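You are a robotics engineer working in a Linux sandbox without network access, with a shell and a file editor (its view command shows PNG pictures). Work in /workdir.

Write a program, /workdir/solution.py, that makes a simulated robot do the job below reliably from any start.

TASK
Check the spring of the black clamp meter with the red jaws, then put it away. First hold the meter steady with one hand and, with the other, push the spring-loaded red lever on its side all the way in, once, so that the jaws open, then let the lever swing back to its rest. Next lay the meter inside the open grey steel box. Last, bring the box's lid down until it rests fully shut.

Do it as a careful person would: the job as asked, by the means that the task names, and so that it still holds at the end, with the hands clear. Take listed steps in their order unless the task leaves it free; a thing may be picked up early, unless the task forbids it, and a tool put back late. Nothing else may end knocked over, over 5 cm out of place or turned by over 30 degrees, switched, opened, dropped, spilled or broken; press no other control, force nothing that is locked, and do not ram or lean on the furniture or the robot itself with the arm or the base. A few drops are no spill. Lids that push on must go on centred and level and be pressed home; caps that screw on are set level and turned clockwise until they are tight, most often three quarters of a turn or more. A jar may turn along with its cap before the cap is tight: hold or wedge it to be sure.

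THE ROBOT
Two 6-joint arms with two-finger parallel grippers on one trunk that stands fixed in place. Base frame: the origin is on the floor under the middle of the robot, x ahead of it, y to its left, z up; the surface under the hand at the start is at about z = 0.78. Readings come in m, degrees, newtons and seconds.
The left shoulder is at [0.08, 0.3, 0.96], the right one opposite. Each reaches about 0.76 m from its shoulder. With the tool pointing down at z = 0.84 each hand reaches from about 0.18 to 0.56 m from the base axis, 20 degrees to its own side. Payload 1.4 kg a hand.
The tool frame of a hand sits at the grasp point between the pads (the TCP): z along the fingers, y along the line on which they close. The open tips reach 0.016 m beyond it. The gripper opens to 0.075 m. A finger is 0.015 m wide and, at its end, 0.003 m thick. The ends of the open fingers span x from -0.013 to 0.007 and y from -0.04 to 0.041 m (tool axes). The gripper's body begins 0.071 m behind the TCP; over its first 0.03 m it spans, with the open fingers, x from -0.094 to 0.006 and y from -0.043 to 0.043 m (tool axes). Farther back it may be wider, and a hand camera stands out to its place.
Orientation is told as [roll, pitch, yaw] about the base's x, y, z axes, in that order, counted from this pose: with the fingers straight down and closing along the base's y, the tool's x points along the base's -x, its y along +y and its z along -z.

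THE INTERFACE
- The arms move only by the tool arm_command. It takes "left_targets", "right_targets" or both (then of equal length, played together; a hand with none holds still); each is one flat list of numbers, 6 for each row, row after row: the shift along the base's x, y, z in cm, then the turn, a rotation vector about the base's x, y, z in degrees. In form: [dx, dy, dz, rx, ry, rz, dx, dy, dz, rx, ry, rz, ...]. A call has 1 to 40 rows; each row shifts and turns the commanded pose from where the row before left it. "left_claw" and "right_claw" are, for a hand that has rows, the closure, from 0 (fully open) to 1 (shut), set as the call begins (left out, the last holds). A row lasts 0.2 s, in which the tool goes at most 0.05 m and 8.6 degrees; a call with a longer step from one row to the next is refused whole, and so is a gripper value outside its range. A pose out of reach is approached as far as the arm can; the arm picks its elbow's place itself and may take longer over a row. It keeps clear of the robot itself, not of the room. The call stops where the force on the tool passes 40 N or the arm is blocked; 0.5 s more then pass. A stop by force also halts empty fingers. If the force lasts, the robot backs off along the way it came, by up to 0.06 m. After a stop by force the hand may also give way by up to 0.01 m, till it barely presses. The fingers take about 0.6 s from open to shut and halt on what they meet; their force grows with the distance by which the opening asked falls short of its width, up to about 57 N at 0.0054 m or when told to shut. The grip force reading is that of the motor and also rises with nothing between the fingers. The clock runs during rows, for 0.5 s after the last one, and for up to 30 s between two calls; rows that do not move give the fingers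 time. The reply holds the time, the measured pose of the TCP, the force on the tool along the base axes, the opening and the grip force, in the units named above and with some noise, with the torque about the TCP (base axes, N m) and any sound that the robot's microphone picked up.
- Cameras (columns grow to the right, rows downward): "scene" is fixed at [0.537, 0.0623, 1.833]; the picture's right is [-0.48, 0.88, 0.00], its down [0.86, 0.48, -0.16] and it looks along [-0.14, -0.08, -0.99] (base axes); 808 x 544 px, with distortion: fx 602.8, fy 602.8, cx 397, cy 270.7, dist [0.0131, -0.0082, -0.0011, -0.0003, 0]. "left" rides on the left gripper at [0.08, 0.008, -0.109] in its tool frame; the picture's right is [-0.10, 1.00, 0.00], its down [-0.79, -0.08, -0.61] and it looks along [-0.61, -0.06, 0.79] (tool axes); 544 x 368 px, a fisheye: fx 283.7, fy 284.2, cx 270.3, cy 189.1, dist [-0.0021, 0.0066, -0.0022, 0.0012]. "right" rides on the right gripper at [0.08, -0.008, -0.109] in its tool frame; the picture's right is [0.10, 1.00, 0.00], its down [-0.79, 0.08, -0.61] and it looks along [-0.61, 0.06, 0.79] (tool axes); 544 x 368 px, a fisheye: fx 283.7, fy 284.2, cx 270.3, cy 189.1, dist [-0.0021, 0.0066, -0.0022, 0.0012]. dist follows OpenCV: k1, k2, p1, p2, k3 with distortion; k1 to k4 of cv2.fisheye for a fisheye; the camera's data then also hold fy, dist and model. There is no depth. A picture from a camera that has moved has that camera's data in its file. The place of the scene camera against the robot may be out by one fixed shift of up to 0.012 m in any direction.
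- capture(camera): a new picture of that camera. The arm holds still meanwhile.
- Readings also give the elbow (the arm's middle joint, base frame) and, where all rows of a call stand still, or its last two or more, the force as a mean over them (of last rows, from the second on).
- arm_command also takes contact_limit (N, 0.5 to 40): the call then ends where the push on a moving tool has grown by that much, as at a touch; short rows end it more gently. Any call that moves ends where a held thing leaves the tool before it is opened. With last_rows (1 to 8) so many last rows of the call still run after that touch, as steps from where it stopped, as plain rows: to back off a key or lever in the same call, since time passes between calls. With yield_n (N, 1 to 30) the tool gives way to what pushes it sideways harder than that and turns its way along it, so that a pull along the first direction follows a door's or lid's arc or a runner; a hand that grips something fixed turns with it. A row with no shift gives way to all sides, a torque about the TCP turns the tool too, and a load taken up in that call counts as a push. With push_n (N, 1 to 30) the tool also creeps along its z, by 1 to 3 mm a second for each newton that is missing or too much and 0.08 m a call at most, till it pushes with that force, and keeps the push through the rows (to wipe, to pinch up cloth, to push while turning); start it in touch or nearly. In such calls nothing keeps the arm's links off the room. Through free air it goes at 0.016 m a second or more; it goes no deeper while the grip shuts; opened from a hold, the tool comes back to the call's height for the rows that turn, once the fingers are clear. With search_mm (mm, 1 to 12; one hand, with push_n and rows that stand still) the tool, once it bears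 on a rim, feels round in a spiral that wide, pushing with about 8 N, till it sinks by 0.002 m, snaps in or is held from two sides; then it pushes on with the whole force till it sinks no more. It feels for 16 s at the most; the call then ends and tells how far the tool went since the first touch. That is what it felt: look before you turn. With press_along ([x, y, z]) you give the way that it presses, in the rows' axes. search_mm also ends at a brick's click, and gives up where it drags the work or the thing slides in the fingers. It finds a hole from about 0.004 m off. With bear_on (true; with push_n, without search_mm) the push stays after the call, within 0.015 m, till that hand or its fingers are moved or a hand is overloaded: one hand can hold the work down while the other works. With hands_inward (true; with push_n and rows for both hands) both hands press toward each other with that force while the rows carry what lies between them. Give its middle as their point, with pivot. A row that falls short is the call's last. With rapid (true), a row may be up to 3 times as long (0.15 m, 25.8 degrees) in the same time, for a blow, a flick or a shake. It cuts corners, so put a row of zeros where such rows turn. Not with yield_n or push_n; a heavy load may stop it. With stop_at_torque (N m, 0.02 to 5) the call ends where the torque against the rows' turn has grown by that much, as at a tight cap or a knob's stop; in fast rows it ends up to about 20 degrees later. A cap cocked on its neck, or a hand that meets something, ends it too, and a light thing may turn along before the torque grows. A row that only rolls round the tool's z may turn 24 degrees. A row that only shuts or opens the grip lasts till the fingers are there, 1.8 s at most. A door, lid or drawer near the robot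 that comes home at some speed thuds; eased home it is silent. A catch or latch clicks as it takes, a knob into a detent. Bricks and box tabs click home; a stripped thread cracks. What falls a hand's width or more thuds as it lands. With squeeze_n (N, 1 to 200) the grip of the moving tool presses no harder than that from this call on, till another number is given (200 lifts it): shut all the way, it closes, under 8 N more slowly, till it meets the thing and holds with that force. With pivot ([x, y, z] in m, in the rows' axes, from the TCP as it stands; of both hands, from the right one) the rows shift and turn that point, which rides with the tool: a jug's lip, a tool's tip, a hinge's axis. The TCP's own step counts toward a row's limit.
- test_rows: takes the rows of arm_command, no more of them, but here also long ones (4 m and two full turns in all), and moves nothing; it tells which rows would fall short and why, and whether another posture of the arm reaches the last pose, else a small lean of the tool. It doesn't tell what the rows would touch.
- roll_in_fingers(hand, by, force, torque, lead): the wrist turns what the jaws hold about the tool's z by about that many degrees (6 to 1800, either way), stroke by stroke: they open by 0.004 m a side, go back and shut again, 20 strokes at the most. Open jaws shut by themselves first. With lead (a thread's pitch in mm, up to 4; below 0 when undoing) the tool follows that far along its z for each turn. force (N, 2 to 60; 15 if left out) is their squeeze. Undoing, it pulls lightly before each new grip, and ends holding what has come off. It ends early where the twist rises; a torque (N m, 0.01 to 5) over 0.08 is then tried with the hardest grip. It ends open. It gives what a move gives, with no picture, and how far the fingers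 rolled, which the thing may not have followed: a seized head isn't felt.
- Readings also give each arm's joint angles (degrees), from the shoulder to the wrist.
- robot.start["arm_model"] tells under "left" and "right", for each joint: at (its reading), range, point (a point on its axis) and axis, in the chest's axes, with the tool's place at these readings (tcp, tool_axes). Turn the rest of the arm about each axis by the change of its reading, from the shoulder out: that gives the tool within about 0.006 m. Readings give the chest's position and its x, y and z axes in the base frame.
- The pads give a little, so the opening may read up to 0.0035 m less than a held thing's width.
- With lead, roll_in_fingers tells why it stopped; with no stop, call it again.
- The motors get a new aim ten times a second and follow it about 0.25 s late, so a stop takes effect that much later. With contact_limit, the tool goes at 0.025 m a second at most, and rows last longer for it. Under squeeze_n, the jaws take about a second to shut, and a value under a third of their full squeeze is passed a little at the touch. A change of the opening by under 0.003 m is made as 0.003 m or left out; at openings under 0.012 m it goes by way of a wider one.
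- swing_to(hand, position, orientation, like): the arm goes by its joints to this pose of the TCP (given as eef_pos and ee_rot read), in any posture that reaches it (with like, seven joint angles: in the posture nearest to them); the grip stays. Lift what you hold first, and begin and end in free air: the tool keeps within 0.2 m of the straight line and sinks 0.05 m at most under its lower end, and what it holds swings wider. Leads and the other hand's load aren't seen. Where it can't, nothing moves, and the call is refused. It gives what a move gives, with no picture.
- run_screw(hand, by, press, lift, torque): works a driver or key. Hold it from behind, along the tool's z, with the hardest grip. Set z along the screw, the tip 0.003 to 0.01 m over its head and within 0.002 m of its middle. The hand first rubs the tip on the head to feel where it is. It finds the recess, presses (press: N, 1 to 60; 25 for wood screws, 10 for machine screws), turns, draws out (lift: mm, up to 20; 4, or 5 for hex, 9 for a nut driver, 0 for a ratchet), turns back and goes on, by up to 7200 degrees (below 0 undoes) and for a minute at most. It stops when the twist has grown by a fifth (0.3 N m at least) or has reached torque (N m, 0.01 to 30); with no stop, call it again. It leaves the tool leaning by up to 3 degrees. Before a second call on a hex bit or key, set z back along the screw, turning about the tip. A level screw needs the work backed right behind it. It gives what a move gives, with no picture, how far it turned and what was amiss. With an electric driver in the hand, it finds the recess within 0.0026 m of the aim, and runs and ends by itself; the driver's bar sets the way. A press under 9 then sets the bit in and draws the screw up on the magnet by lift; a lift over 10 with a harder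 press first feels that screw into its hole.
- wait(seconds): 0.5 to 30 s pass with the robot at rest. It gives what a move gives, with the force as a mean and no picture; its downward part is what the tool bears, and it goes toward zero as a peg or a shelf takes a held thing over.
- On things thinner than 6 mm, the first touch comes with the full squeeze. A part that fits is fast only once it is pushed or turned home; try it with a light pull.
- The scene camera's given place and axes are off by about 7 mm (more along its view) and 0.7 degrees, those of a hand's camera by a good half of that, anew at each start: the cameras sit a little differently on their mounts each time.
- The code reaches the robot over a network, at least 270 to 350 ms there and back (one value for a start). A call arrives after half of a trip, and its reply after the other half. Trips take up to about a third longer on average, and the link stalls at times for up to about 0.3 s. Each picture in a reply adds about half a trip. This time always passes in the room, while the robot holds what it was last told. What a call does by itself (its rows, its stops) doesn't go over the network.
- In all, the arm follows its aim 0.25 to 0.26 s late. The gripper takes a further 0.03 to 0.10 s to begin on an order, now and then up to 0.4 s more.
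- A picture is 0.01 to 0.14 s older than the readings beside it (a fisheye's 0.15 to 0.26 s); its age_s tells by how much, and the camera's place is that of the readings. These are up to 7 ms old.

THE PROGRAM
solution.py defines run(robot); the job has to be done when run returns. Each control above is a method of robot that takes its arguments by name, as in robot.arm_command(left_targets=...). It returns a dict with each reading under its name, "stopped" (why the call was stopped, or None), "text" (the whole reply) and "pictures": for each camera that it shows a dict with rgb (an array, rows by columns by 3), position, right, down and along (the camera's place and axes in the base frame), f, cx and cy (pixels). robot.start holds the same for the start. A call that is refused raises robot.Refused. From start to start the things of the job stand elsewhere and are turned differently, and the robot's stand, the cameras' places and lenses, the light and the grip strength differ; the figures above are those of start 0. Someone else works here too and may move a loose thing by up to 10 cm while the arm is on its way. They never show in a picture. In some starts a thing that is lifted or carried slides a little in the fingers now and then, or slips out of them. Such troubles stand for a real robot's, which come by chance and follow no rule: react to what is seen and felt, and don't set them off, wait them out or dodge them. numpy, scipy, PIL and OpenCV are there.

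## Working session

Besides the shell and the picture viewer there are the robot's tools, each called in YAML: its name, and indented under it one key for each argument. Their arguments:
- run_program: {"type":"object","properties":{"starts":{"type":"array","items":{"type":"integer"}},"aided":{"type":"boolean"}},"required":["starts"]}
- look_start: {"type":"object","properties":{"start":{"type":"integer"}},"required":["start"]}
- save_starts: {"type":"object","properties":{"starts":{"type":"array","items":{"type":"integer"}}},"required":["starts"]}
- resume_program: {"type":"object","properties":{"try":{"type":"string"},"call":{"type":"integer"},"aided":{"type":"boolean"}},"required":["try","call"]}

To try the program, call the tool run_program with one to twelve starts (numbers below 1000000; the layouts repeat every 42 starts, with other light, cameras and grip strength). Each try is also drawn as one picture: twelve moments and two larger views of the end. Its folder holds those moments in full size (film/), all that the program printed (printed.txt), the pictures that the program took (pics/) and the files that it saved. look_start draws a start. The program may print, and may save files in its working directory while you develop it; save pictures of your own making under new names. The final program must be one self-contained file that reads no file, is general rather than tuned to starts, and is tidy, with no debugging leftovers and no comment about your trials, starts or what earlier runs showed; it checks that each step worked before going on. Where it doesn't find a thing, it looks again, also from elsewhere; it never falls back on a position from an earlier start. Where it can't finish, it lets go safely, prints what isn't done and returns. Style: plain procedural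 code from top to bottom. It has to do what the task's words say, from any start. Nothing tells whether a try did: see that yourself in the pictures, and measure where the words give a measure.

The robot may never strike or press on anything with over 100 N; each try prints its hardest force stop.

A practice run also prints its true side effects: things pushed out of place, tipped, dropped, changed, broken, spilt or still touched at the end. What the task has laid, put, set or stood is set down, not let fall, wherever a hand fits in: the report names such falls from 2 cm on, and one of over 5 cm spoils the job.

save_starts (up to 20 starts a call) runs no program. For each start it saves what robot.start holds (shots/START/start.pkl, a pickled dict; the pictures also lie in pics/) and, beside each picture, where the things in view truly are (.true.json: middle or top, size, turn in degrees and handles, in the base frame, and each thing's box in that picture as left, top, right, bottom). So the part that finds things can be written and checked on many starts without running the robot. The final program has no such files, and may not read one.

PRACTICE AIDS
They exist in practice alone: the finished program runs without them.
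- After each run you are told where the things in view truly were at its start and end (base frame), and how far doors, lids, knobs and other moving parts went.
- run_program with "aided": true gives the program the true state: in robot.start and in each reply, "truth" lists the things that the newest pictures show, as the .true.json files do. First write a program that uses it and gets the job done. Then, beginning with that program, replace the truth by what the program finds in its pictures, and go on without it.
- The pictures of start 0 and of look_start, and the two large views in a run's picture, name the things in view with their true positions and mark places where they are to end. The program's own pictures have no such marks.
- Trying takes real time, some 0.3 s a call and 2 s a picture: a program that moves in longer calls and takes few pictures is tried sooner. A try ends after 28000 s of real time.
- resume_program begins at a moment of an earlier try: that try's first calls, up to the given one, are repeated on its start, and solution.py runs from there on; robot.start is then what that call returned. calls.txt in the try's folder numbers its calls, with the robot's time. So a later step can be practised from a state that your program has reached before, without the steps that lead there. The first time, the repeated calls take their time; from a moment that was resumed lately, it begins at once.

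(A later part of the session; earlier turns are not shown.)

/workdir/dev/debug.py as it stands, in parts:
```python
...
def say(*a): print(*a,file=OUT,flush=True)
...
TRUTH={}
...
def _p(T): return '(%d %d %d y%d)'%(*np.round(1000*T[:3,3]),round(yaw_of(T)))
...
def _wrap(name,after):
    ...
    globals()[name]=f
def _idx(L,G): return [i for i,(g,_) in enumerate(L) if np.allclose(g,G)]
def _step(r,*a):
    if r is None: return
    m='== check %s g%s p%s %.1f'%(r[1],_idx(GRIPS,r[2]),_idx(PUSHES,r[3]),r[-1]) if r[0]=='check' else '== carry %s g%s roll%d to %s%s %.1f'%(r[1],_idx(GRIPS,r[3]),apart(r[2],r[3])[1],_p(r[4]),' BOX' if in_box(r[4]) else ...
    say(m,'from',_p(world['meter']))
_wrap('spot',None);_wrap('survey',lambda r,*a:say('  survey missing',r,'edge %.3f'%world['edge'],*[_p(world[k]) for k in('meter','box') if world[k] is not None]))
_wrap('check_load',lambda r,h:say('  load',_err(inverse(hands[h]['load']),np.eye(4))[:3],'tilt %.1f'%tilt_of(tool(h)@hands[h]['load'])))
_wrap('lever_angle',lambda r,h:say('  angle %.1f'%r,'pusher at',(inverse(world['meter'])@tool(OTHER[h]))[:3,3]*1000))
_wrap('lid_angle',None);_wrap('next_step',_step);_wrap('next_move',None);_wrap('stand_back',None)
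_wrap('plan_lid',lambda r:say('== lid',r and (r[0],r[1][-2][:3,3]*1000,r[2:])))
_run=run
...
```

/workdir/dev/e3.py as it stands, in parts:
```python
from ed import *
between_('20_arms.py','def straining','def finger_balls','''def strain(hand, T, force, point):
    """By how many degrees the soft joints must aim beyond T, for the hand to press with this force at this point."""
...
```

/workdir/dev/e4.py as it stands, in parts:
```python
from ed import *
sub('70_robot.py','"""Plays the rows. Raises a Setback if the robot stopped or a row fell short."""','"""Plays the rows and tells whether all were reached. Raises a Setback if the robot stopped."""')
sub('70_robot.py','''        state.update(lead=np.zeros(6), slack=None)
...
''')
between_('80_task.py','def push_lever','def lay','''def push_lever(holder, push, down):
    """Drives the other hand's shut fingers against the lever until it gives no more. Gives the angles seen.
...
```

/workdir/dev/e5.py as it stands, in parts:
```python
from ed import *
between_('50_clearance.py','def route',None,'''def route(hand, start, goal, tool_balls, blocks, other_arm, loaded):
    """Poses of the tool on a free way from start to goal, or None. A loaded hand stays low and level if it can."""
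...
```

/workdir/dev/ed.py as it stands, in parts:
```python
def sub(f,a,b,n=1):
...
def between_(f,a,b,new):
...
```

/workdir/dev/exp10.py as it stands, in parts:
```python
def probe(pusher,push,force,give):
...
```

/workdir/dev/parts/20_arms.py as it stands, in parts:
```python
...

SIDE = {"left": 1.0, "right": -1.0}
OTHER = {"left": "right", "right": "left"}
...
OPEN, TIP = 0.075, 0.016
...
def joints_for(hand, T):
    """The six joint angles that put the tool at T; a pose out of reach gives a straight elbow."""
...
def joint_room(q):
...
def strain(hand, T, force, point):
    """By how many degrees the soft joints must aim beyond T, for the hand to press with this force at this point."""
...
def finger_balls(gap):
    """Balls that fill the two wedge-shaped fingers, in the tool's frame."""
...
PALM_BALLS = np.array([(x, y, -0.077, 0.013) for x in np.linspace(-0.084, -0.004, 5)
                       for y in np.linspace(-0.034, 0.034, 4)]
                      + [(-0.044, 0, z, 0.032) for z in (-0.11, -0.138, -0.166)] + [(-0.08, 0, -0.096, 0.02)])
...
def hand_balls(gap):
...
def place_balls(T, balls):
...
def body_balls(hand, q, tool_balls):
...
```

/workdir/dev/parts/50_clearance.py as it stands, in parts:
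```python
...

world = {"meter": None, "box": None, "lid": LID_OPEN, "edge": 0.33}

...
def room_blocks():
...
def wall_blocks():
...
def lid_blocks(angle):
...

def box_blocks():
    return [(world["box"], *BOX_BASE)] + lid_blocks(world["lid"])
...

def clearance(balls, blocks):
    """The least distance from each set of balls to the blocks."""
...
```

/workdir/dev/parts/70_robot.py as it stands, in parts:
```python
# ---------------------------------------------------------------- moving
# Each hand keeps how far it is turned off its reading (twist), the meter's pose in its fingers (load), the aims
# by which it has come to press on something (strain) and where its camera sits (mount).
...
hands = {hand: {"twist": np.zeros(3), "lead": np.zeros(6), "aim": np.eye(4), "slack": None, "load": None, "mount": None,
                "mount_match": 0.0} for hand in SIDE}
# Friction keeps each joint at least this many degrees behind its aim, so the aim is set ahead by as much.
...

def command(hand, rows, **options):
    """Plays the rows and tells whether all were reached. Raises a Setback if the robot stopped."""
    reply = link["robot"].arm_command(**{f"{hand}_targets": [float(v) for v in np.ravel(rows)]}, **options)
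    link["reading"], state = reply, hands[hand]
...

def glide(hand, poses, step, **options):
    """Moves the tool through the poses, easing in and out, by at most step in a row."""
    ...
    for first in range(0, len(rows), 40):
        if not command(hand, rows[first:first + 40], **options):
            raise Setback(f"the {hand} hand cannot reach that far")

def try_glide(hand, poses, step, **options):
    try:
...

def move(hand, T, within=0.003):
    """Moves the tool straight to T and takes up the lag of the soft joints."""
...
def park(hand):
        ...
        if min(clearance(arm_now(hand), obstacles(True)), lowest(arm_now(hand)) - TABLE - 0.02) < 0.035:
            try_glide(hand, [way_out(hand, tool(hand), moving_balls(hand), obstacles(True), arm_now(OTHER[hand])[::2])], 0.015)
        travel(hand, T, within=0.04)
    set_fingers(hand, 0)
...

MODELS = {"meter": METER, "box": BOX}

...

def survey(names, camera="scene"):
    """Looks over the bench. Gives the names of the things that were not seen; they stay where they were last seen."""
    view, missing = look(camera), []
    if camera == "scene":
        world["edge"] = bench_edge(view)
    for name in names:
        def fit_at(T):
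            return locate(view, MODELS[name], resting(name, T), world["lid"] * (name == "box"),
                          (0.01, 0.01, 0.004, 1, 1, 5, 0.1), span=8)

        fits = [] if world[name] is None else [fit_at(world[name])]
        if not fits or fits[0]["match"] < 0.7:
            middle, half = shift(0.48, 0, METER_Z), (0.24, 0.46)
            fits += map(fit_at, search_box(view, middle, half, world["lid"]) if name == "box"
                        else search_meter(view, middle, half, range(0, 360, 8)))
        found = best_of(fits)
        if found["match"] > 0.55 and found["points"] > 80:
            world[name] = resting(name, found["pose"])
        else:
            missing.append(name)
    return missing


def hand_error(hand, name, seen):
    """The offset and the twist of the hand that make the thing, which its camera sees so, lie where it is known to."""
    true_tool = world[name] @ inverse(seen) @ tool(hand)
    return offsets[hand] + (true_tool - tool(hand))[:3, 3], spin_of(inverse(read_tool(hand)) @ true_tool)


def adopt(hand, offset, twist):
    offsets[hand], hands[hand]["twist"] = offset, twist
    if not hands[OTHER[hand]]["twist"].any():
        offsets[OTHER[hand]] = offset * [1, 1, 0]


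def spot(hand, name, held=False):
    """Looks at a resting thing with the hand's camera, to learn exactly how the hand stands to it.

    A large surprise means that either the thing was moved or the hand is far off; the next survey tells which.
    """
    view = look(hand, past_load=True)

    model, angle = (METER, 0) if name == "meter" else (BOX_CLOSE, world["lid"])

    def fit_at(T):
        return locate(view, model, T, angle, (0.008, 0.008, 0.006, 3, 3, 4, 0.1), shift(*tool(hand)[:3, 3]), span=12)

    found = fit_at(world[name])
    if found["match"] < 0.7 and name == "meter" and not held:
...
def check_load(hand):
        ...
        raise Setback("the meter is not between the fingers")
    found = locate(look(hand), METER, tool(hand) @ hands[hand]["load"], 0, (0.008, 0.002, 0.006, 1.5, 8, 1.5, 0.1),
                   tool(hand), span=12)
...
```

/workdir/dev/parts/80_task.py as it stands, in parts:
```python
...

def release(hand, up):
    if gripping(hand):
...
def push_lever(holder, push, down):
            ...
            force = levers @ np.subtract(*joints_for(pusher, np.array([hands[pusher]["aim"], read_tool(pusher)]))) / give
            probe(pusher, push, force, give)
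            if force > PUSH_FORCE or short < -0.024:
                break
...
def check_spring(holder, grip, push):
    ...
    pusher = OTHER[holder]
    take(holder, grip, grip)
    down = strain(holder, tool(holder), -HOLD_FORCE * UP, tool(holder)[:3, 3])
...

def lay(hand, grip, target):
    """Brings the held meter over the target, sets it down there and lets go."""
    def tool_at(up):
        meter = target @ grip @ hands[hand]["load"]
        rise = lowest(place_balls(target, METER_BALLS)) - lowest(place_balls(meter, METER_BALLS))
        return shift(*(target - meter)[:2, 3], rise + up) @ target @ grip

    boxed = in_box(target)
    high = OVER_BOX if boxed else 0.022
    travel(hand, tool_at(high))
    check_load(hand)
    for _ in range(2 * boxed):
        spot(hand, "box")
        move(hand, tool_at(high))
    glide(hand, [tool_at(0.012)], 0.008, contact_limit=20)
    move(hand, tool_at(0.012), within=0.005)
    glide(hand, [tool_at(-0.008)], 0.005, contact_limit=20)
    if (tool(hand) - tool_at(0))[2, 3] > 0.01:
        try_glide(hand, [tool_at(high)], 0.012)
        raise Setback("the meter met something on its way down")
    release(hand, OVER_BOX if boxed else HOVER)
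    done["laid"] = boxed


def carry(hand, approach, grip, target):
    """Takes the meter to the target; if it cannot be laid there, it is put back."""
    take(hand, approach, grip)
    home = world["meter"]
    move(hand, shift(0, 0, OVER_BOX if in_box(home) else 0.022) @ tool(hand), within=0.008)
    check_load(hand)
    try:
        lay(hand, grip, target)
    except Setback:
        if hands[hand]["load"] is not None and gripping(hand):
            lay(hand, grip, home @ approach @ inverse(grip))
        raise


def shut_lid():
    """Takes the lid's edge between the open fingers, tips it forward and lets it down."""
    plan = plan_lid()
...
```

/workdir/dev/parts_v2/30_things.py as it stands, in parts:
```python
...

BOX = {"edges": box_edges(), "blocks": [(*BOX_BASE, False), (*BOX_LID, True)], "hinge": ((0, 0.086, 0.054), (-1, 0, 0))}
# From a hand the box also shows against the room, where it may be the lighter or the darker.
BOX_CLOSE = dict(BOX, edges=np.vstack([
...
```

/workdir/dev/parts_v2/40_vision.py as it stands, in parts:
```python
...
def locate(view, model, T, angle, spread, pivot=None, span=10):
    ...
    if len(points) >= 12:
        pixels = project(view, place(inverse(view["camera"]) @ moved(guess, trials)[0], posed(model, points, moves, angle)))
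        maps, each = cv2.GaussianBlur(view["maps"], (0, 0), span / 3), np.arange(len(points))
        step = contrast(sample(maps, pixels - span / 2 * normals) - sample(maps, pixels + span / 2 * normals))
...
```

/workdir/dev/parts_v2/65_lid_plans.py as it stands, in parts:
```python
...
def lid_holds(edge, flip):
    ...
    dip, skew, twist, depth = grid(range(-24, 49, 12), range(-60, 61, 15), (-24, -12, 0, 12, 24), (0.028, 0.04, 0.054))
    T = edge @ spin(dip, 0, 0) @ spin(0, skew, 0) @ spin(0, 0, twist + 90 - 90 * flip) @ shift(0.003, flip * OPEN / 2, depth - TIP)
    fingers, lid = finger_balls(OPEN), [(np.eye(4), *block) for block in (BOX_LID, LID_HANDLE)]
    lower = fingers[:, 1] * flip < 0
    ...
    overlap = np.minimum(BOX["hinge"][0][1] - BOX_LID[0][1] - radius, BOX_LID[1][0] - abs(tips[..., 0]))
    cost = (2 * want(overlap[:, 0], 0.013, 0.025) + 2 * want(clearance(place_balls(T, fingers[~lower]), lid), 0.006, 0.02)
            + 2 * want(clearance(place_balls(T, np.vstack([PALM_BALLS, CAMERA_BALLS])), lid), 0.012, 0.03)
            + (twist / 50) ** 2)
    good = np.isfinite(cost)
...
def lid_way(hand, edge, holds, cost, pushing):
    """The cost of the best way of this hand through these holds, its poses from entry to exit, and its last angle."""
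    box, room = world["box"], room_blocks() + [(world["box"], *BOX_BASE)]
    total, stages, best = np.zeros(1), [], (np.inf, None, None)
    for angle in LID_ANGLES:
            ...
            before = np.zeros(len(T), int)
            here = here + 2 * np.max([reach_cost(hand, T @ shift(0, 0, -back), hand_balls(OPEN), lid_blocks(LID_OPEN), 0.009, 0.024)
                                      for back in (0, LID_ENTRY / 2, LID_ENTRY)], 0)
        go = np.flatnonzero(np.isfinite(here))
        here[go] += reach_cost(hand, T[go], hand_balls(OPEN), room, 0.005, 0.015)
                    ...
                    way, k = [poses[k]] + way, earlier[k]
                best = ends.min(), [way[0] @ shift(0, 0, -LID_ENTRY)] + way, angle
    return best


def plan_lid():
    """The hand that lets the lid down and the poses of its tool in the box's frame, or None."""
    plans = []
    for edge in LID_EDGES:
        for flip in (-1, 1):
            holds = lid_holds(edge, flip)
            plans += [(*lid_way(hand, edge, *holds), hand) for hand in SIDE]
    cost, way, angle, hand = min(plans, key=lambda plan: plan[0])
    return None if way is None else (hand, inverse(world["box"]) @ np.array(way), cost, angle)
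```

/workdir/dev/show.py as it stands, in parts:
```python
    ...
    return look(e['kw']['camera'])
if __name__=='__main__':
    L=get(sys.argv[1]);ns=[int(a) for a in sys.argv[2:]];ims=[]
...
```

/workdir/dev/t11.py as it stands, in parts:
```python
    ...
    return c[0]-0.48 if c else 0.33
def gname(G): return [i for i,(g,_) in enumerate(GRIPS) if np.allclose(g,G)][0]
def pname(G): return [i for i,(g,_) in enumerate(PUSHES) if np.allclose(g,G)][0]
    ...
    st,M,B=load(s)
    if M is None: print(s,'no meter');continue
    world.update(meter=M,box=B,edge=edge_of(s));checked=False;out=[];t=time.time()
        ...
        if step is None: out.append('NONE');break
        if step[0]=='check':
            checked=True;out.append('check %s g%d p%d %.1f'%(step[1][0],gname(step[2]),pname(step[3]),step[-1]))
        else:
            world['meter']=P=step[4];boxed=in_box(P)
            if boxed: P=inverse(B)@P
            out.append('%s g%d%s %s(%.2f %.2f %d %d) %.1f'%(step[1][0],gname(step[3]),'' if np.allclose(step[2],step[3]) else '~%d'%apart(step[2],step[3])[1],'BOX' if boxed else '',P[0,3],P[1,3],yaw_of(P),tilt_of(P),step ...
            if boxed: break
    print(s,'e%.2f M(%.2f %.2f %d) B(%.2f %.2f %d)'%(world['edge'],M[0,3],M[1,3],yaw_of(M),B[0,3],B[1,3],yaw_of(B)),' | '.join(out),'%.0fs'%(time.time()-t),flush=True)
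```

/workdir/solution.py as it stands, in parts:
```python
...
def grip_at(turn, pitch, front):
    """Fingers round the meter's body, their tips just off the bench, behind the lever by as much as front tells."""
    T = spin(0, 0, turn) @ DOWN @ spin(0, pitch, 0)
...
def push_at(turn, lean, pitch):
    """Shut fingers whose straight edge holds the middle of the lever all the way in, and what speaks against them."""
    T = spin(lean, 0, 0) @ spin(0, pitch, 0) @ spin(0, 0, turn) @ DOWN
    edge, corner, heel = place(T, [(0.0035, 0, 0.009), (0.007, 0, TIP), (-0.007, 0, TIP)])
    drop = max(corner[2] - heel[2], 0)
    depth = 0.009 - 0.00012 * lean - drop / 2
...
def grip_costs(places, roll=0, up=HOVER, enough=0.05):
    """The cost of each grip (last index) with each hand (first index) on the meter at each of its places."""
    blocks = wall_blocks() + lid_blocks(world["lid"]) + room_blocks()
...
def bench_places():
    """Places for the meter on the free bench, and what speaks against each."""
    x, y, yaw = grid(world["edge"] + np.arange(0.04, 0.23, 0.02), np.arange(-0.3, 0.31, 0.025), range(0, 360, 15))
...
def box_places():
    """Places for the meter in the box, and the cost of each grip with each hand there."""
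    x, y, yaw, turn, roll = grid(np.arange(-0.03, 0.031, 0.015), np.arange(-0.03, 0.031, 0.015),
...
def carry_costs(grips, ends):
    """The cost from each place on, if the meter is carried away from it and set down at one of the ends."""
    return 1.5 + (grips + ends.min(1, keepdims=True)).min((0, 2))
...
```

```bash
cd /workdir/dev; cat > parts/60_meter_plans.py <<'E'
# ---------------------------------------------------------------- planning the work on the meter
# Grips and pushes are poses of the tool in the meter's frame. Where a hand cannot do the next step, the meter is
# first carried to a place on the bench where it can.

HELD_GAP, HOLD_FORCE, PUSH_FORCE = 0.06, 10, 12
HOVER, OVER_BENCH, OVER_BOX = 0.06, 0.022, 0.07
PUSH_START, PUSH_HOVER = shift(0.009, -0.028, 0), shift(0.009, -0.055, 0.05)
ROLLS = (0, -6, 6, -12, 12)


def grip_at(turn, pitch, front):
    """Fingers round the meter's body, their tips just off the bench, behind the lever by as much as front tells."""
    T = spin(0, 0, turn) @ DOWN @ spin(0, pitch, 0)
    balls = place_balls(T, finger_balls(OPEN))
    low = balls[balls[:, 2] < lowest(balls) + 0.022]
    return shift(front - (low[:, 0] + low[:, 3]).max(), 0, -0.0095 - lowest(balls)) @ T


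def push_at(turn, lean, pitch):
    """Shut fingers whose straight edge holds the middle of the lever all the way in, and what speaks against them.

    The more they lean, the sooner their tip meets the meter's body under the lever.
    """
    T = spin(lean, 0, 0) @ spin(0, pitch, 0) @ spin(0, 0, turn) @ DOWN
    edge, corner, heel = place(T, [(0.0035, 0, 0.009), (0.007, 0, TIP), (-0.007, 0, TIP)])
    drop = max(corner[2] - heel[2], 0)
    depth = 0.009 - 0.00012 * lean - drop / 2
    cost = ((lean - 6) / 12) ** 2 + (pitch / 50) ** 2 + (drop / 0.005) ** 2
    return shift(0.0002 * lean - 0.005 - edge[0], -0.037 - edge[1], -depth - corner[2]) @ T, cost


GRIPS, GRIP_COSTS = map(np.array, zip(*[
    (grip_at(turn, pitch, front), (pitch / 40) ** 2 + cost)
    for turn, pitches, fronts in ((180, (-30, -15, 0, 15, 30), ((-0.032, 0), (-0.048, 0.3), (-0.064, 2))),
                                  (0, (-30, -15, 0, 15), ((-0.032, 0.3), (-0.048, 2))))
    for pitch in pitches for front, cost in fronts]))
PUSHES, PUSH_COSTS = map(np.array, zip(*[
    push_at(turn, lean, pitch)
    for turn in range(-165, 0, 30) for lean in (6, 14, 22, 30) for pitch in (-15, 0, 15, 30)]))
# Ways that have gone wrong, each as (where the thing lay, what kind of way, hand, number); they count as dearer.
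mishaps = []


def worry(thing, kind, count):
    """The added cost of each way of this kind (last index) with each hand (first index) where the thing lies now."""
    cost = np.zeros((2, count))
    for at, what, hand, number in mishaps:
        if what == kind and near(at, world[thing], 0.015, 10):
            cost[HANDS.index(hand), number] += 1.5
    return cost


def leaning(grip, roll):
    """The grip with the hand leaning to one side."""
    T = shift(*grip[:3, 3]) @ spin(roll, 0, 0) @ shift(*-grip[:3, 3]) @ grip
    upright, leant = lowest(place_balls(np.array([grip, T]), finger_balls(OPEN)))
    return shift(0, 0, upright - leant - 0.0002 * abs(roll)) @ T


def grip_costs(places, roll=0, up=HOVER, enough=0.05):
    """The cost of each grip (last index) with each hand (first index) on the meter at each of its places."""
    T = places[:, None] @ np.array([leaning(grip, roll) for grip in GRIPS])
    costs = [[reach_cost(hand, shift(0, 0, z) @ T, hand_balls(OPEN), open_box_blocks(), enough=enough)
              for z in (0, up)] for hand in HANDS]
    return np.max(costs, 1) + GRIP_COSTS + (roll / 7) ** 2


def check_costs(places, grips):
    """The cost of holding the meter and pushing its lever, by place, holding hand, grip and push."""
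    gaps = between(place_balls(GRIPS, hand_balls(HELD_GAP))[:, None], place_balls(PUSHES, hand_balls(0)))
    pair = 2 * want(gaps, 0.01, 0.03) + PUSH_COSTS
    usable, blocks = np.isfinite(pair).any(0), obstacles(False)
    total = np.full((len(places), 2) + pair.shape, np.inf)
    for k, (holder, pusher) in enumerate(OTHER.items()):
        held = np.isfinite(grips[k]).any(1)
        push = np.full((len(places), len(PUSHES)), np.inf)
        push[np.ix_(held, usable)] = np.max(
            [reach_cost(pusher, places[held, None] @ stage @ PUSHES[usable], hand_balls(gap), blocks)
             for stage, gap in ((np.eye(4), 0), (PUSH_START, 0), (PUSH_HOVER, OPEN))], 0)
        i, p = np.nonzero(np.isfinite(push))
        T = places[i] @ PUSHES[p]
        aim = joints_for(pusher, T) + strain(pusher, T, PUSH_FORCE * places[i, :3, 1], T[:, :3, 3])
        push[i, p] += want(joint_room(aim + [0, 0, 8, 0, 0, 0]), 0, 6)
        holding = body_balls(holder, joints_for(holder, places[i, None] @ GRIPS), PALM_BALLS[::3])
        arms = between(holding, body_balls(pusher, aim, PALM_BALLS[::3])[:, None])
        total[i, k, :, p] = grips[k, i] + pair[:, p].T + push[i, p, None] + 3 * want(arms, 0.015, 0.05)
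    return total


def bench_places():
    """Places for the meter on the free bench, and what speaks against each."""
    x, y, yaw = grid(world["edge"] + np.arange(0.04, 0.23, 0.02), np.arange(-0.3, 0.31, 0.025), range(0, 360, 15))
    places = shift(x, y, METER_Z) @ spin(0, 0, yaw)
    balls = place_balls(places, METER_BALLS)
    cost = (want(clearance(balls, obstacles(False)), 0.025, 0.06)
            + want(balls[:, :10, 0].min(1) - world["edge"], 0.02, 0.045))
    return places[np.isfinite(cost)], cost[np.isfinite(cost)]


def box_places():
    """Places for the meter in the box, and the cost of each grip with each hand there."""
    x, y, yaw, turn, roll = grid(np.arange(-0.03, 0.031, 0.015), np.arange(-0.03, 0.031, 0.015),
                                 np.arange(-30, 31, 10), (0, 180), (-16, -8, 0, 8, 16))
    places = (world["box"] @ shift(x, y, 0.019 + 0.022 * np.sin(np.radians(abs(roll))))
              @ spin(0, 0, yaw + turn) @ spin(roll, 0, 0))
    cost = 2 * want(clearance(place_balls(places, METER_BALLS), wall_blocks()), 0.008, 0.025) + (roll / 10) ** 2
    places, cost = places[np.isfinite(cost)], cost[np.isfinite(cost)]
    return places, grip_costs(places, up=OVER_BOX, enough=0.03) + cost[:, None]


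def carry_costs(grips, ends):
    """The cost from each place on, if the meter is carried away from it and set down at one of the ends."""
    return 1.5 + (grips + ends.min(1, keepdims=True)).min((0, 2))


def by_stages(grips, wary, onward):
    """The cost from each place on, if the meter may first be carried to other places on the bench."""
    for _ in range(2):
        onward = np.minimum(onward, carry_costs(grips, grips + (wary + onward)[:, None]))
    return onward


def next_step(checked):
    """The next thing to do with the meter, or None.

    It is either ("check", holding hand, grip's number, push's number) or ("carry", hand, grip's number, roll, place).
    """
    places, wary = bench_places()
    places, wary = np.concatenate([world["meter"][None], places]), np.r_[np.inf, wary]
    grips, shunned = grip_costs(places), worry("meter", "grip", len(GRIPS))
    inside, ends = box_places()
    onward = by_stages(grips, wary, carry_costs(grips, ends))
    if not checked:
        check = check_costs(places, grips)
        check[0] += shunned[..., None] + worry("meter", "push", len(PUSHES))[:, None]
        stay = 2 * check.min((1, 2, 3)) + np.minimum(onward, 20)
        onward = by_stages(grips, wary, stay)
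        if np.isfinite(stay[0]) and stay[0] <= onward[0] + 1:
            k, g, p = np.unravel_index(check[0].argmin(), check[0].shape)
            return "check", HANDS[k], g, p
        inside, ends = inside[:0], ends[:, :0]
    far = 0.5 * np.linalg.norm(places[:, :2, 3] - places[0, :2, 3], axis=1)
    takes = np.array([grip_costs(places[:1], roll) for roll in ROLLS]) + shunned[:, None]
    total = takes.min(0) + np.concatenate([ends, grips + (wary + onward + far)[:, None]], 1)
    if np.isinf(total.min()):
        return None
    k, i, g = np.unravel_index(total.argmin(), total.shape)
    return "carry", HANDS[k], g, ROLLS[takes[:, k, 0, g].argmin()], np.concatenate([inside, places])[i]


E
cat > e6.py <<'E'
from ed import *
sub('20_arms.py','SIDE = {"left"','HANDS = ("left", "right")\nSIDE = {"left"')
for f in ('20_arms.py','65_lid_plans.py','70_robot.py'): sub(f,'for hand in SIDE','for hand in HANDS',0)
between_('50_clearance.py','def box_blocks','def clearance','''def open_box_blocks():
    return room_blocks() + wall_blocks() + lid_blocks(world["lid"])


def obstacles(with_meter):
    """All that an arm has to go round."""
    blocks = room_blocks()
    if world["box"] is not None:
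        blocks += [(world["box"], *BOX_BASE)] + lid_blocks(world["lid"])
    if with_meter and world["meter"] is not None:
        blocks += [(world["meter"], *METER_BODY), (world["meter"], (-0.015, -0.048, -0.015), (0.087, 0.032, 0.006))]
    return blocks


''')
between_('65_lid_plans.py','def plan_lid',None,'''def plan_lid():
    """The hand that lets the lid down, the number of its way and the tool's poses in the box's frame; or None."""
    plans, ways = [], [(edge, flip) for edge in LID_EDGES for flip in (-1, 1)]
    shunned = worry("box", "lid", len(ways))
    for number, (edge, flip) in enumerate(ways):
        holds = lid_holds(edge, flip)
        for k, hand in enumerate(HANDS):
            cost, way = lid_way(hand, edge, *holds)
            plans.append((cost + 3 * shunned[k, number], hand, number, way))
    _, hand, number, way = min(plans, key=lambda plan: plan[0])
    return None if way is None else (hand, number, inverse(world["box"]) @ np.array(way))


''')
sub('65_lid_plans.py','"""The cost of the best way of this hand through these holds, its poses from entry to exit, and its last angle."""','"""The cost of the best way of this hand through these holds, and its poses from entry to exit."""')
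sub('65_lid_plans.py','(np.inf, None, None)','(np.inf, None)')
sub('65_lid_plans.py','+ way, angle\n','+ way\n')
sub('65_lid_plans.py','''            here = here + 2 * np.max([reach_cost(hand, T @ shift(0, 0, -back), hand_balls(OPEN), lid_blocks(LID_OPEN), 0.009, 0.024)
                                      for back in (0, LID_ENTRY / 2, LID_ENTRY)], 0)
''','''            entry = T @ shift(0, 0, np.linspace(0, -LID_ENTRY, 3))[:, None]
            here = here + 2 * reach_cost(hand, entry, hand_balls(OPEN), lid_blocks(LID_OPEN), 0.009, 0.024).max(0)
''')
sub('65_lid_plans.py','''    T = edge @ spin(dip, 0, 0) @ spin(0, skew, 0) @ spin(0, 0, twist + 90 - 90 * flip) @ shift(0.003, flip * OPEN / 2, depth - TIP)
''','''    T = (edge @ spin(dip, 0, 0) @ spin(0, skew, 0) @ spin(0, 0, twist + 90 - 90 * flip)
         @ shift(0.003, flip * OPEN / 2, depth - TIP))
''')
sub('65_lid_plans.py','''    cost = (2 * want(overlap[:, 0], 0.013, 0.025) + 2 * want(clearance(place_balls(T, fingers[~lower]), lid), 0.006, 0.02)
''','''    cost = (2 * want(overlap[:, 0], 0.013, 0.025)
            + 2 * want(clearance(place_balls(T, fingers[~lower]), lid), 0.006, 0.02)
''')
sub('40_vision.py','''        pixels = project(view, place(inverse(view["camera"]) @ moved(guess, trials)[0], posed(model, points, moves, angle)))
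''','''        seen = inverse(view["camera"]) @ moved(guess, trials)[0]
        pixels = project(view, place(seen, posed(model, points, moves, angle)))
''')
sub('30_things.py','''BOX = {"edges": box_edges(), "blocks": [(*BOX_BASE, False), (*BOX_LID, True)], "hinge": ((0, 0.086, 0.054), (-1, 0, 0))}''','''BOX = {"edges": box_edges(), "blocks": [(*BOX_BASE, False), (*BOX_LID, True)],
       "hinge": ((0, 0.086, 0.054), (-1, 0, 0))}''')
sub('70_robot.py','''            try_glide(hand, [way_out(hand, tool(hand), moving_balls(hand), obstacles(True), arm_now(OTHER[hand])[::2])], 0.015)
''','''            out = way_out(hand, tool(hand), moving_balls(hand), obstacles(True), arm_now(OTHER[hand])[::2])
            try_glide(hand, [out], 0.015)
''')
sub('70_robot.py','def command(hand, rows, **options):','def command(hand, rows, **claw):')
sub('70_robot.py','np.ravel(rows)]}, **options)','np.ravel(rows)]}, **claw)')
sub('70_robot.py','def glide(hand, poses, step, **options):','def glide(hand, poses, step):')
sub('70_robot.py','first + 40], **options)','first + 40])')
between_('70_robot.py','def try_glide','def move','''def try_glide(hand, poses, step):
    try:
        glide(hand, poses, step)
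    except Setback as trouble:
        print("Note:", trouble)
        return False
    return True


''')
between_('70_robot.py','# Each hand keeps','link =','''# Each hand keeps how far it is turned off its reading (twist), how far its aim is set ahead (lead), its aim while it
# presses and the one before that (slack), the meter's pose in its fingers (load) and where its camera sits (mount).

''')
between_('70_robot.py','def survey','def hand_error','''def survey(names, camera="scene"):
    """Looks over the bench. Gives the names of the things that were not seen; they stay where they were last seen."""
    def fit_at(T, angle):
        tilt = 1 if camera == "scene" else 4
        return locate(view, MODELS[name][camera != "scene"], resting(name, T), angle,
                      (0.01, 0.01, 0.004 * tilt, tilt, tilt, 5, 0.1), span=8)

    view, missing = look(camera), []
    middle, half = shift(0.48, 0, METER_Z), (0.24, 0.46)
    if camera == "scene":
        world["edge"] = bench_edge(view)
    for name in names:
        angles = (0, LID_OPEN) if name == "box" and world["lid moved"] else (LID_OPEN * (name == "box"),)
        fits = [fit_at(world[name], angle) for angle in angles if world[name] is not None]
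        if not fits or best_of(fits)["match"] < 0.7:
            if name == "box":
                fits += [fit_at(T, LID_OPEN) for T in search_box(view, middle, half, LID_OPEN)]
            else:
                fits += [fit_at(T, 0) for T in search_meter(view, middle, half, range(0, 360, 8))]
        found = best_of(fits)
        if found["match"] > 0.55 and found["points"] > 80:
            world[name] = resting(name, found["pose"])
            if name == "box":
                world["lid"] = found["angle"]
        else:
            missing.append(name)
    return missing


def find(name):
    """Looks for the thing with the scene camera and, failing that, with the hands' cameras from above the bench."""
    if not survey([name]):
        return
    spots = [(world["edge"] + 0.15, y, TABLE) for y in (-0.25, 0.25, 0)]
    blocks = obstacles(True) + [(shift(0, 0, TABLE), (world["edge"], -1, 0), (1, 1, 0.25 * (world["box"] is None)))]
    for point in ([] if world[name] is None else [world[name][:3, 3]]) + spots:
        hand = "left" if point[1] > 0 else "right"
        T = vantage(hand, hands[hand]["mount"], point, PARK, blocks)
        if T is not None:
            travel(hand, T, within=0.03)
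            missing = survey([name], hand)
            park(hand)
            if not missing:
                return
    raise Setback(f"the {name} is not to be seen")


''')
sub('70_robot.py','MODELS = {"meter": METER, "box": BOX}','MODELS = {"meter": (METER, METER), "box": (BOX, BOX_CLOSE)}')
sub('70_robot.py','''    view = look(hand, past_load=True)

    model, angle = (METER, 0) if name == "meter" else (BOX_CLOSE, world["lid"])

    def fit_at(T):
        return locate(view, model, T, angle, (0.008, 0.008, 0.006, 3, 3, 4, 0.1), shift(*tool(hand)[:3, 3]), span=12)

''','''    def fit_at(T):
        return locate(view, MODELS[name][1], T, world["lid"] * (name == "box"), (0.008, 0.008, 0.006, 3, 3, 4, 0.1),
                      shift(*tool(hand)[:3, 3]), span=12)

    view = look(hand, past_load=True)
''')
sub('70_robot.py','(0.008, 0.002, 0.006, 1.5, 8, 1.5, 0.1)','(0.008, 0.002, 0.006, 4, 8, 2, 0.1)')
sub('50_clearance.py','"lid": LID_OPEN, "edge": 0.33}','"lid": LID_OPEN, "lid moved": False, "edge": 0.33}')
s=open('parts/70_robot.py').read().rstrip()+'\n\n\n';open('parts/70_robot.py','w').write(s)
between_('80_task.py','done =','def release','''JOB = {"checked": "pushing the lever all the way in", "sprang back": "seeing the lever swing back",
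       "laid": "laying the meter in the box", "shut": "shutting the lid"}
done = dict.fromkeys(JOB, False)


def take(hand, grip):
    """Shuts the hand's fingers on the meter where it lies."""
    T = world["meter"] @ grip
    travel(hand, shift(0, 0, OVER_BOX if in_box(T) else HOVER) @ T, within=0.01)
    for _ in range(2):
        spot(hand, "meter")
        move(hand, shift(0, 0, 0.034) @ T)
    glide(hand, [T], 0.006)
    spot(hand, "meter")
    if not near(tool(hand), T, 0.012, 10):
        raise Setback("the fingers did not get round the meter")
    move(hand, T)
    set_fingers(hand, 1)
    hands[hand]["load"] = inverse(tool(hand)) @ world["meter"]
    check_load(hand)


''')
sub('80_task.py','take(holder, grip, grip)','take(holder, grip)')
between_('80_task.py','def lay',None,'''def lay(hand, grip, target):
    """Brings the held meter over the target, sets it down there and lets go."""
    def tool_at(up):
        """The tool's pose with the meter so far over its target, as level as the arm can hold it there."""
        load = hands[hand]["load"]
        options = np.array([target @ grip, *line(target @ grip, target @ inverse(load), 1, 3)])
        askew = np.linalg.norm(spin_of(inverse(target) @ options @ load), axis=1)
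        T = options[np.argmin(np.minimum(reach_cost(hand, options, hand_balls(OPEN), open_box_blocks()), 50)
                              + (askew / 6) ** 2)]
        rise = lowest(place_balls(target, METER_BALLS)) - lowest(place_balls(T @ load, METER_BALLS))
        return shift(*(target - T @ load)[:2, 3], rise + up) @ T

    boxed = in_box(target)
    high = OVER_BOX if boxed else OVER_BENCH
    travel(hand, tool_at(high))
    check_load(hand)
    for _ in range(2 * boxed):
        spot(hand, "box")
        move(hand, tool_at(high))
    glide(hand, [tool_at(0.012)], 0.008)
    if (tool(hand) - tool_at(0.012))[2, 3] < 0.012:
        move(hand, tool_at(0.012), within=0.005)
        glide(hand, [tool_at(-0.008)], 0.004)
    if (tool(hand) - tool_at(0))[2, 3] > 0.01:
        try_glide(hand, [tool_at(high)], 0.012)
        raise Setback("the meter met something on its way down")
    if not gripping(hand):
        raise Setback("the meter is not between the fingers")
    release(hand, OVER_BOX if boxed else HOVER)
    done["laid"] = boxed


def carry(hand, grip, roll, target):
    """Takes the meter to the target; if it cannot be laid there, it is put back."""
    home, approach = world["meter"], leaning(grip, roll)
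    take(hand, approach)
    done["laid"] = False
    move(hand, shift(0, 0, OVER_BOX if in_box(home) else OVER_BENCH) @ tool(hand), within=0.008)
    check_load(hand)
    try:
        lay(hand, grip, target)
    except Setback:
        if gripping(hand):
            lay(hand, approach, home)
        raise


def shut_lid(hand, way):
    """Takes the lid's edge between the open fingers, tips it forward, lets it down and draws the fingers out."""
    way = world["box"] @ way
    travel(hand, way[0] @ shift(0, 0, -0.015), within=0.01)
    for _ in range(2):
        spot(hand, "box")
        move(hand, way[0])
    glide(hand, [way[1]], 0.006)
    if not near(tool(hand), way[1], 0.02, 12):
        try_glide(hand, [way[0]], 0.01)
        raise Setback("the fingers did not get round the lid")
    world["lid moved"] = True
    if not try_glide(hand, way[2:-1], 0.012):
        for T in way[1 + np.argmin([apart(tool(hand), T)[0] for T in way[:-1]]):-1]:
            try_glide(hand, [T], 0.012)
    for share in (1, 0.5):
        try_glide(hand, [shift(*share * (way[-1] - way[-2])[:3, 3]) @ tool(hand)], 0.004)
        world["lid"] = lid_angle(hand)
        if not 4 < world["lid"] < 45:
            break
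    if world["lid"] > 4:
        raise Setback("the lid is not shut")


def stand_back():
    """Sets down what is held, lets go and takes both hands away."""
    for hand in sorted(HANDS, key=lambda hand: hands[hand]["load"] is not None):
        try:
            ease(hand)
            if hands[hand]["load"] is not None:
                if gripping(hand):
                    height = lowest(place_balls(tool(hand), moving_balls(hand))) - TABLE
                    try_glide(hand, [shift(0, 0, -height - 0.005) @ tool(hand)], 0.005)
                release(hand, 0.04)
            park(hand)
        except (Setback, link["robot"].Refused) as trouble:
            print("Note:", trouble)


def attempt(thing, ways, action, *arguments):
    """Runs the action. If it fails, its ways, each given as (kind, hand, number), are noted as mishaps."""
    at = world[thing]
    try:
        action(*arguments)
    except (Setback, link["robot"].Refused):
        mishaps.extend((at, *way) for way in ways)
        raise


def next_move():
    """Looks at the bench and does the next part of the job."""
    find("box")
    if world["lid moved"] and world["lid"] < 45:
        done["shut"] = True
        return
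    find("meter")
    settle_doubt()
    step = None if done["laid"] and in_box(world["meter"]) else next_step(done["checked"])
    if step and step[0] == "check":
        _, hand, grip, push = step
        attempt("meter", [("grip", hand, grip), ("push", hand, push)], check_spring, hand, GRIPS[grip], PUSHES[push])
    elif step:
        _, hand, grip, roll, target = step
        attempt("meter", [("grip", hand, grip)], carry, hand, GRIPS[grip], roll, target)
    elif done["checked"] and in_box(world["meter"]):
        plan = plan_lid()
        if plan is None:
            raise Setback("neither hand can reach the lid")
        hand, number, way = plan
        attempt("box", [("lid", hand, number)], shut_lid, hand, way)
    else:
        raise Setback("neither hand can take the meter")


def run(robot):
    link.update(robot=robot, reading=robot.start)
    for hand in HANDS:
        find_mount(hand, robot.start["pictures"][hand])
    survey(["box", "meter"])
    stand_back()
    for _ in range(20):
        try:
            next_move()
        except (Setback, robot.Refused) as trouble:
            print("Setback:", trouble)
        stand_back()
        if done["shut"]:
            break
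    left = [JOB[part] for part in JOB if not done[part]]
    print("Not done: " + "; ".join(left) if left else "Done: the spring is checked and the meter is shut in the box.")
''')
sub('80_task.py','            probe(pusher, push, force, give)\n','')
between_('debug.py','def _idx','_wrap(\'spot\'','''def _step(r,*a):
    if r is None: return say('== NONE')
    m='== check %s g%d p%d'%r[1:] if r[0]=='check' else '== carry %s g%d roll%d to %s%s'%(*r[1:4],_p(r[4]),' BOX' if in_box(r[4]) else '')
    say(m,'from',_p(world['meter']))
''')
sub('debug.py',"r and (r[0],r[1][-2][:3,3]*1000,r[2:])","r and (r[0],r[1],len(r[2]))")
sub('debug.py',"_wrap('lid_angle',None)","_wrap('lid_angle',lambda r,h:say('  lidangle %.1f'%r,'true',TRUTH.get('lid')))")
sub('debug.py',"say('  angle %.1f'%r,","say('  angle %.1f'%r,'true',TRUTH.get('lever'),")
sub('show.py',"MODELS[name],","MODELS[name][0],")
between_('t11.py','def gname','if __name__','')
between_('t11.py',"        if step[0]=='check'","    print(s,","""        if step[0]=='check':
            checked=True;out.append('check %s g%d p%d'%(step[1][0],*step[2:]))
        else:
            world['meter']=P=step[4];boxed=in_box(P)
            if boxed: P=inverse(B)@P
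            out.append('%s g%d~%d %s(%.2f %.2f %d %d)'%(step[1][0],step[2],step[3],'BOX' if boxed else '',P[0,3],P[1,3],yaw_of(P),tilt_of(P)))
            if boxed: break
""")
E
python e6.py; python build.py debug.py; python t11.py 0 3 17 28; awk 'length>120{print FILENAME": "FNR}' parts/*; python -m pyflakes ../solution.py 2>&1 | head
```

```text
0 e0.35 M(0.50 -0.25 83) B(0.57 0.15 89) r g6~0 (0.41 -0.22 150 0) | check r g9 p35 | r g6~0 (0.41 -0.10 165 0) | l g0~0 BOX(0.00 0.00 160 8) 6s
3 e0.40 M(0.54 -0.21 -119) B(0.53 0.06 -50) r g0~0 (0.46 -0.17 -75 0) | l g15~0 (0.44 0.28 -90 0) | check l g9 p39 | l g17~0 BOX(0.00 0.00 0 0) 2s
17 e0.45 M(0.54 -0.23 -170) B(0.58 0.14 29) r g0~0 (0.49 -0.22 165 0) | check r g5 p27 | r g3~0 (0.51 -0.22 89 0) | r g17~0 (0.55 -0.10 -30 0) | l g15~0 BOX(0.00 0.00 0 0) 2s
28 e0.40 M(0.53 -0.11 -10) B(0.61 0.13 109) r g19~6 (0.50 -0.15 105 0) | r g6~0 (0.44 -0.25 165 0) | check r g7 p27 | r g3~0 (0.48 -0.17 -59 0) | l g15~0 BOX(0.00 -0.02 180 8) 4s
parts/80_task.py: 53
python3.13: No module named pyflakes
```

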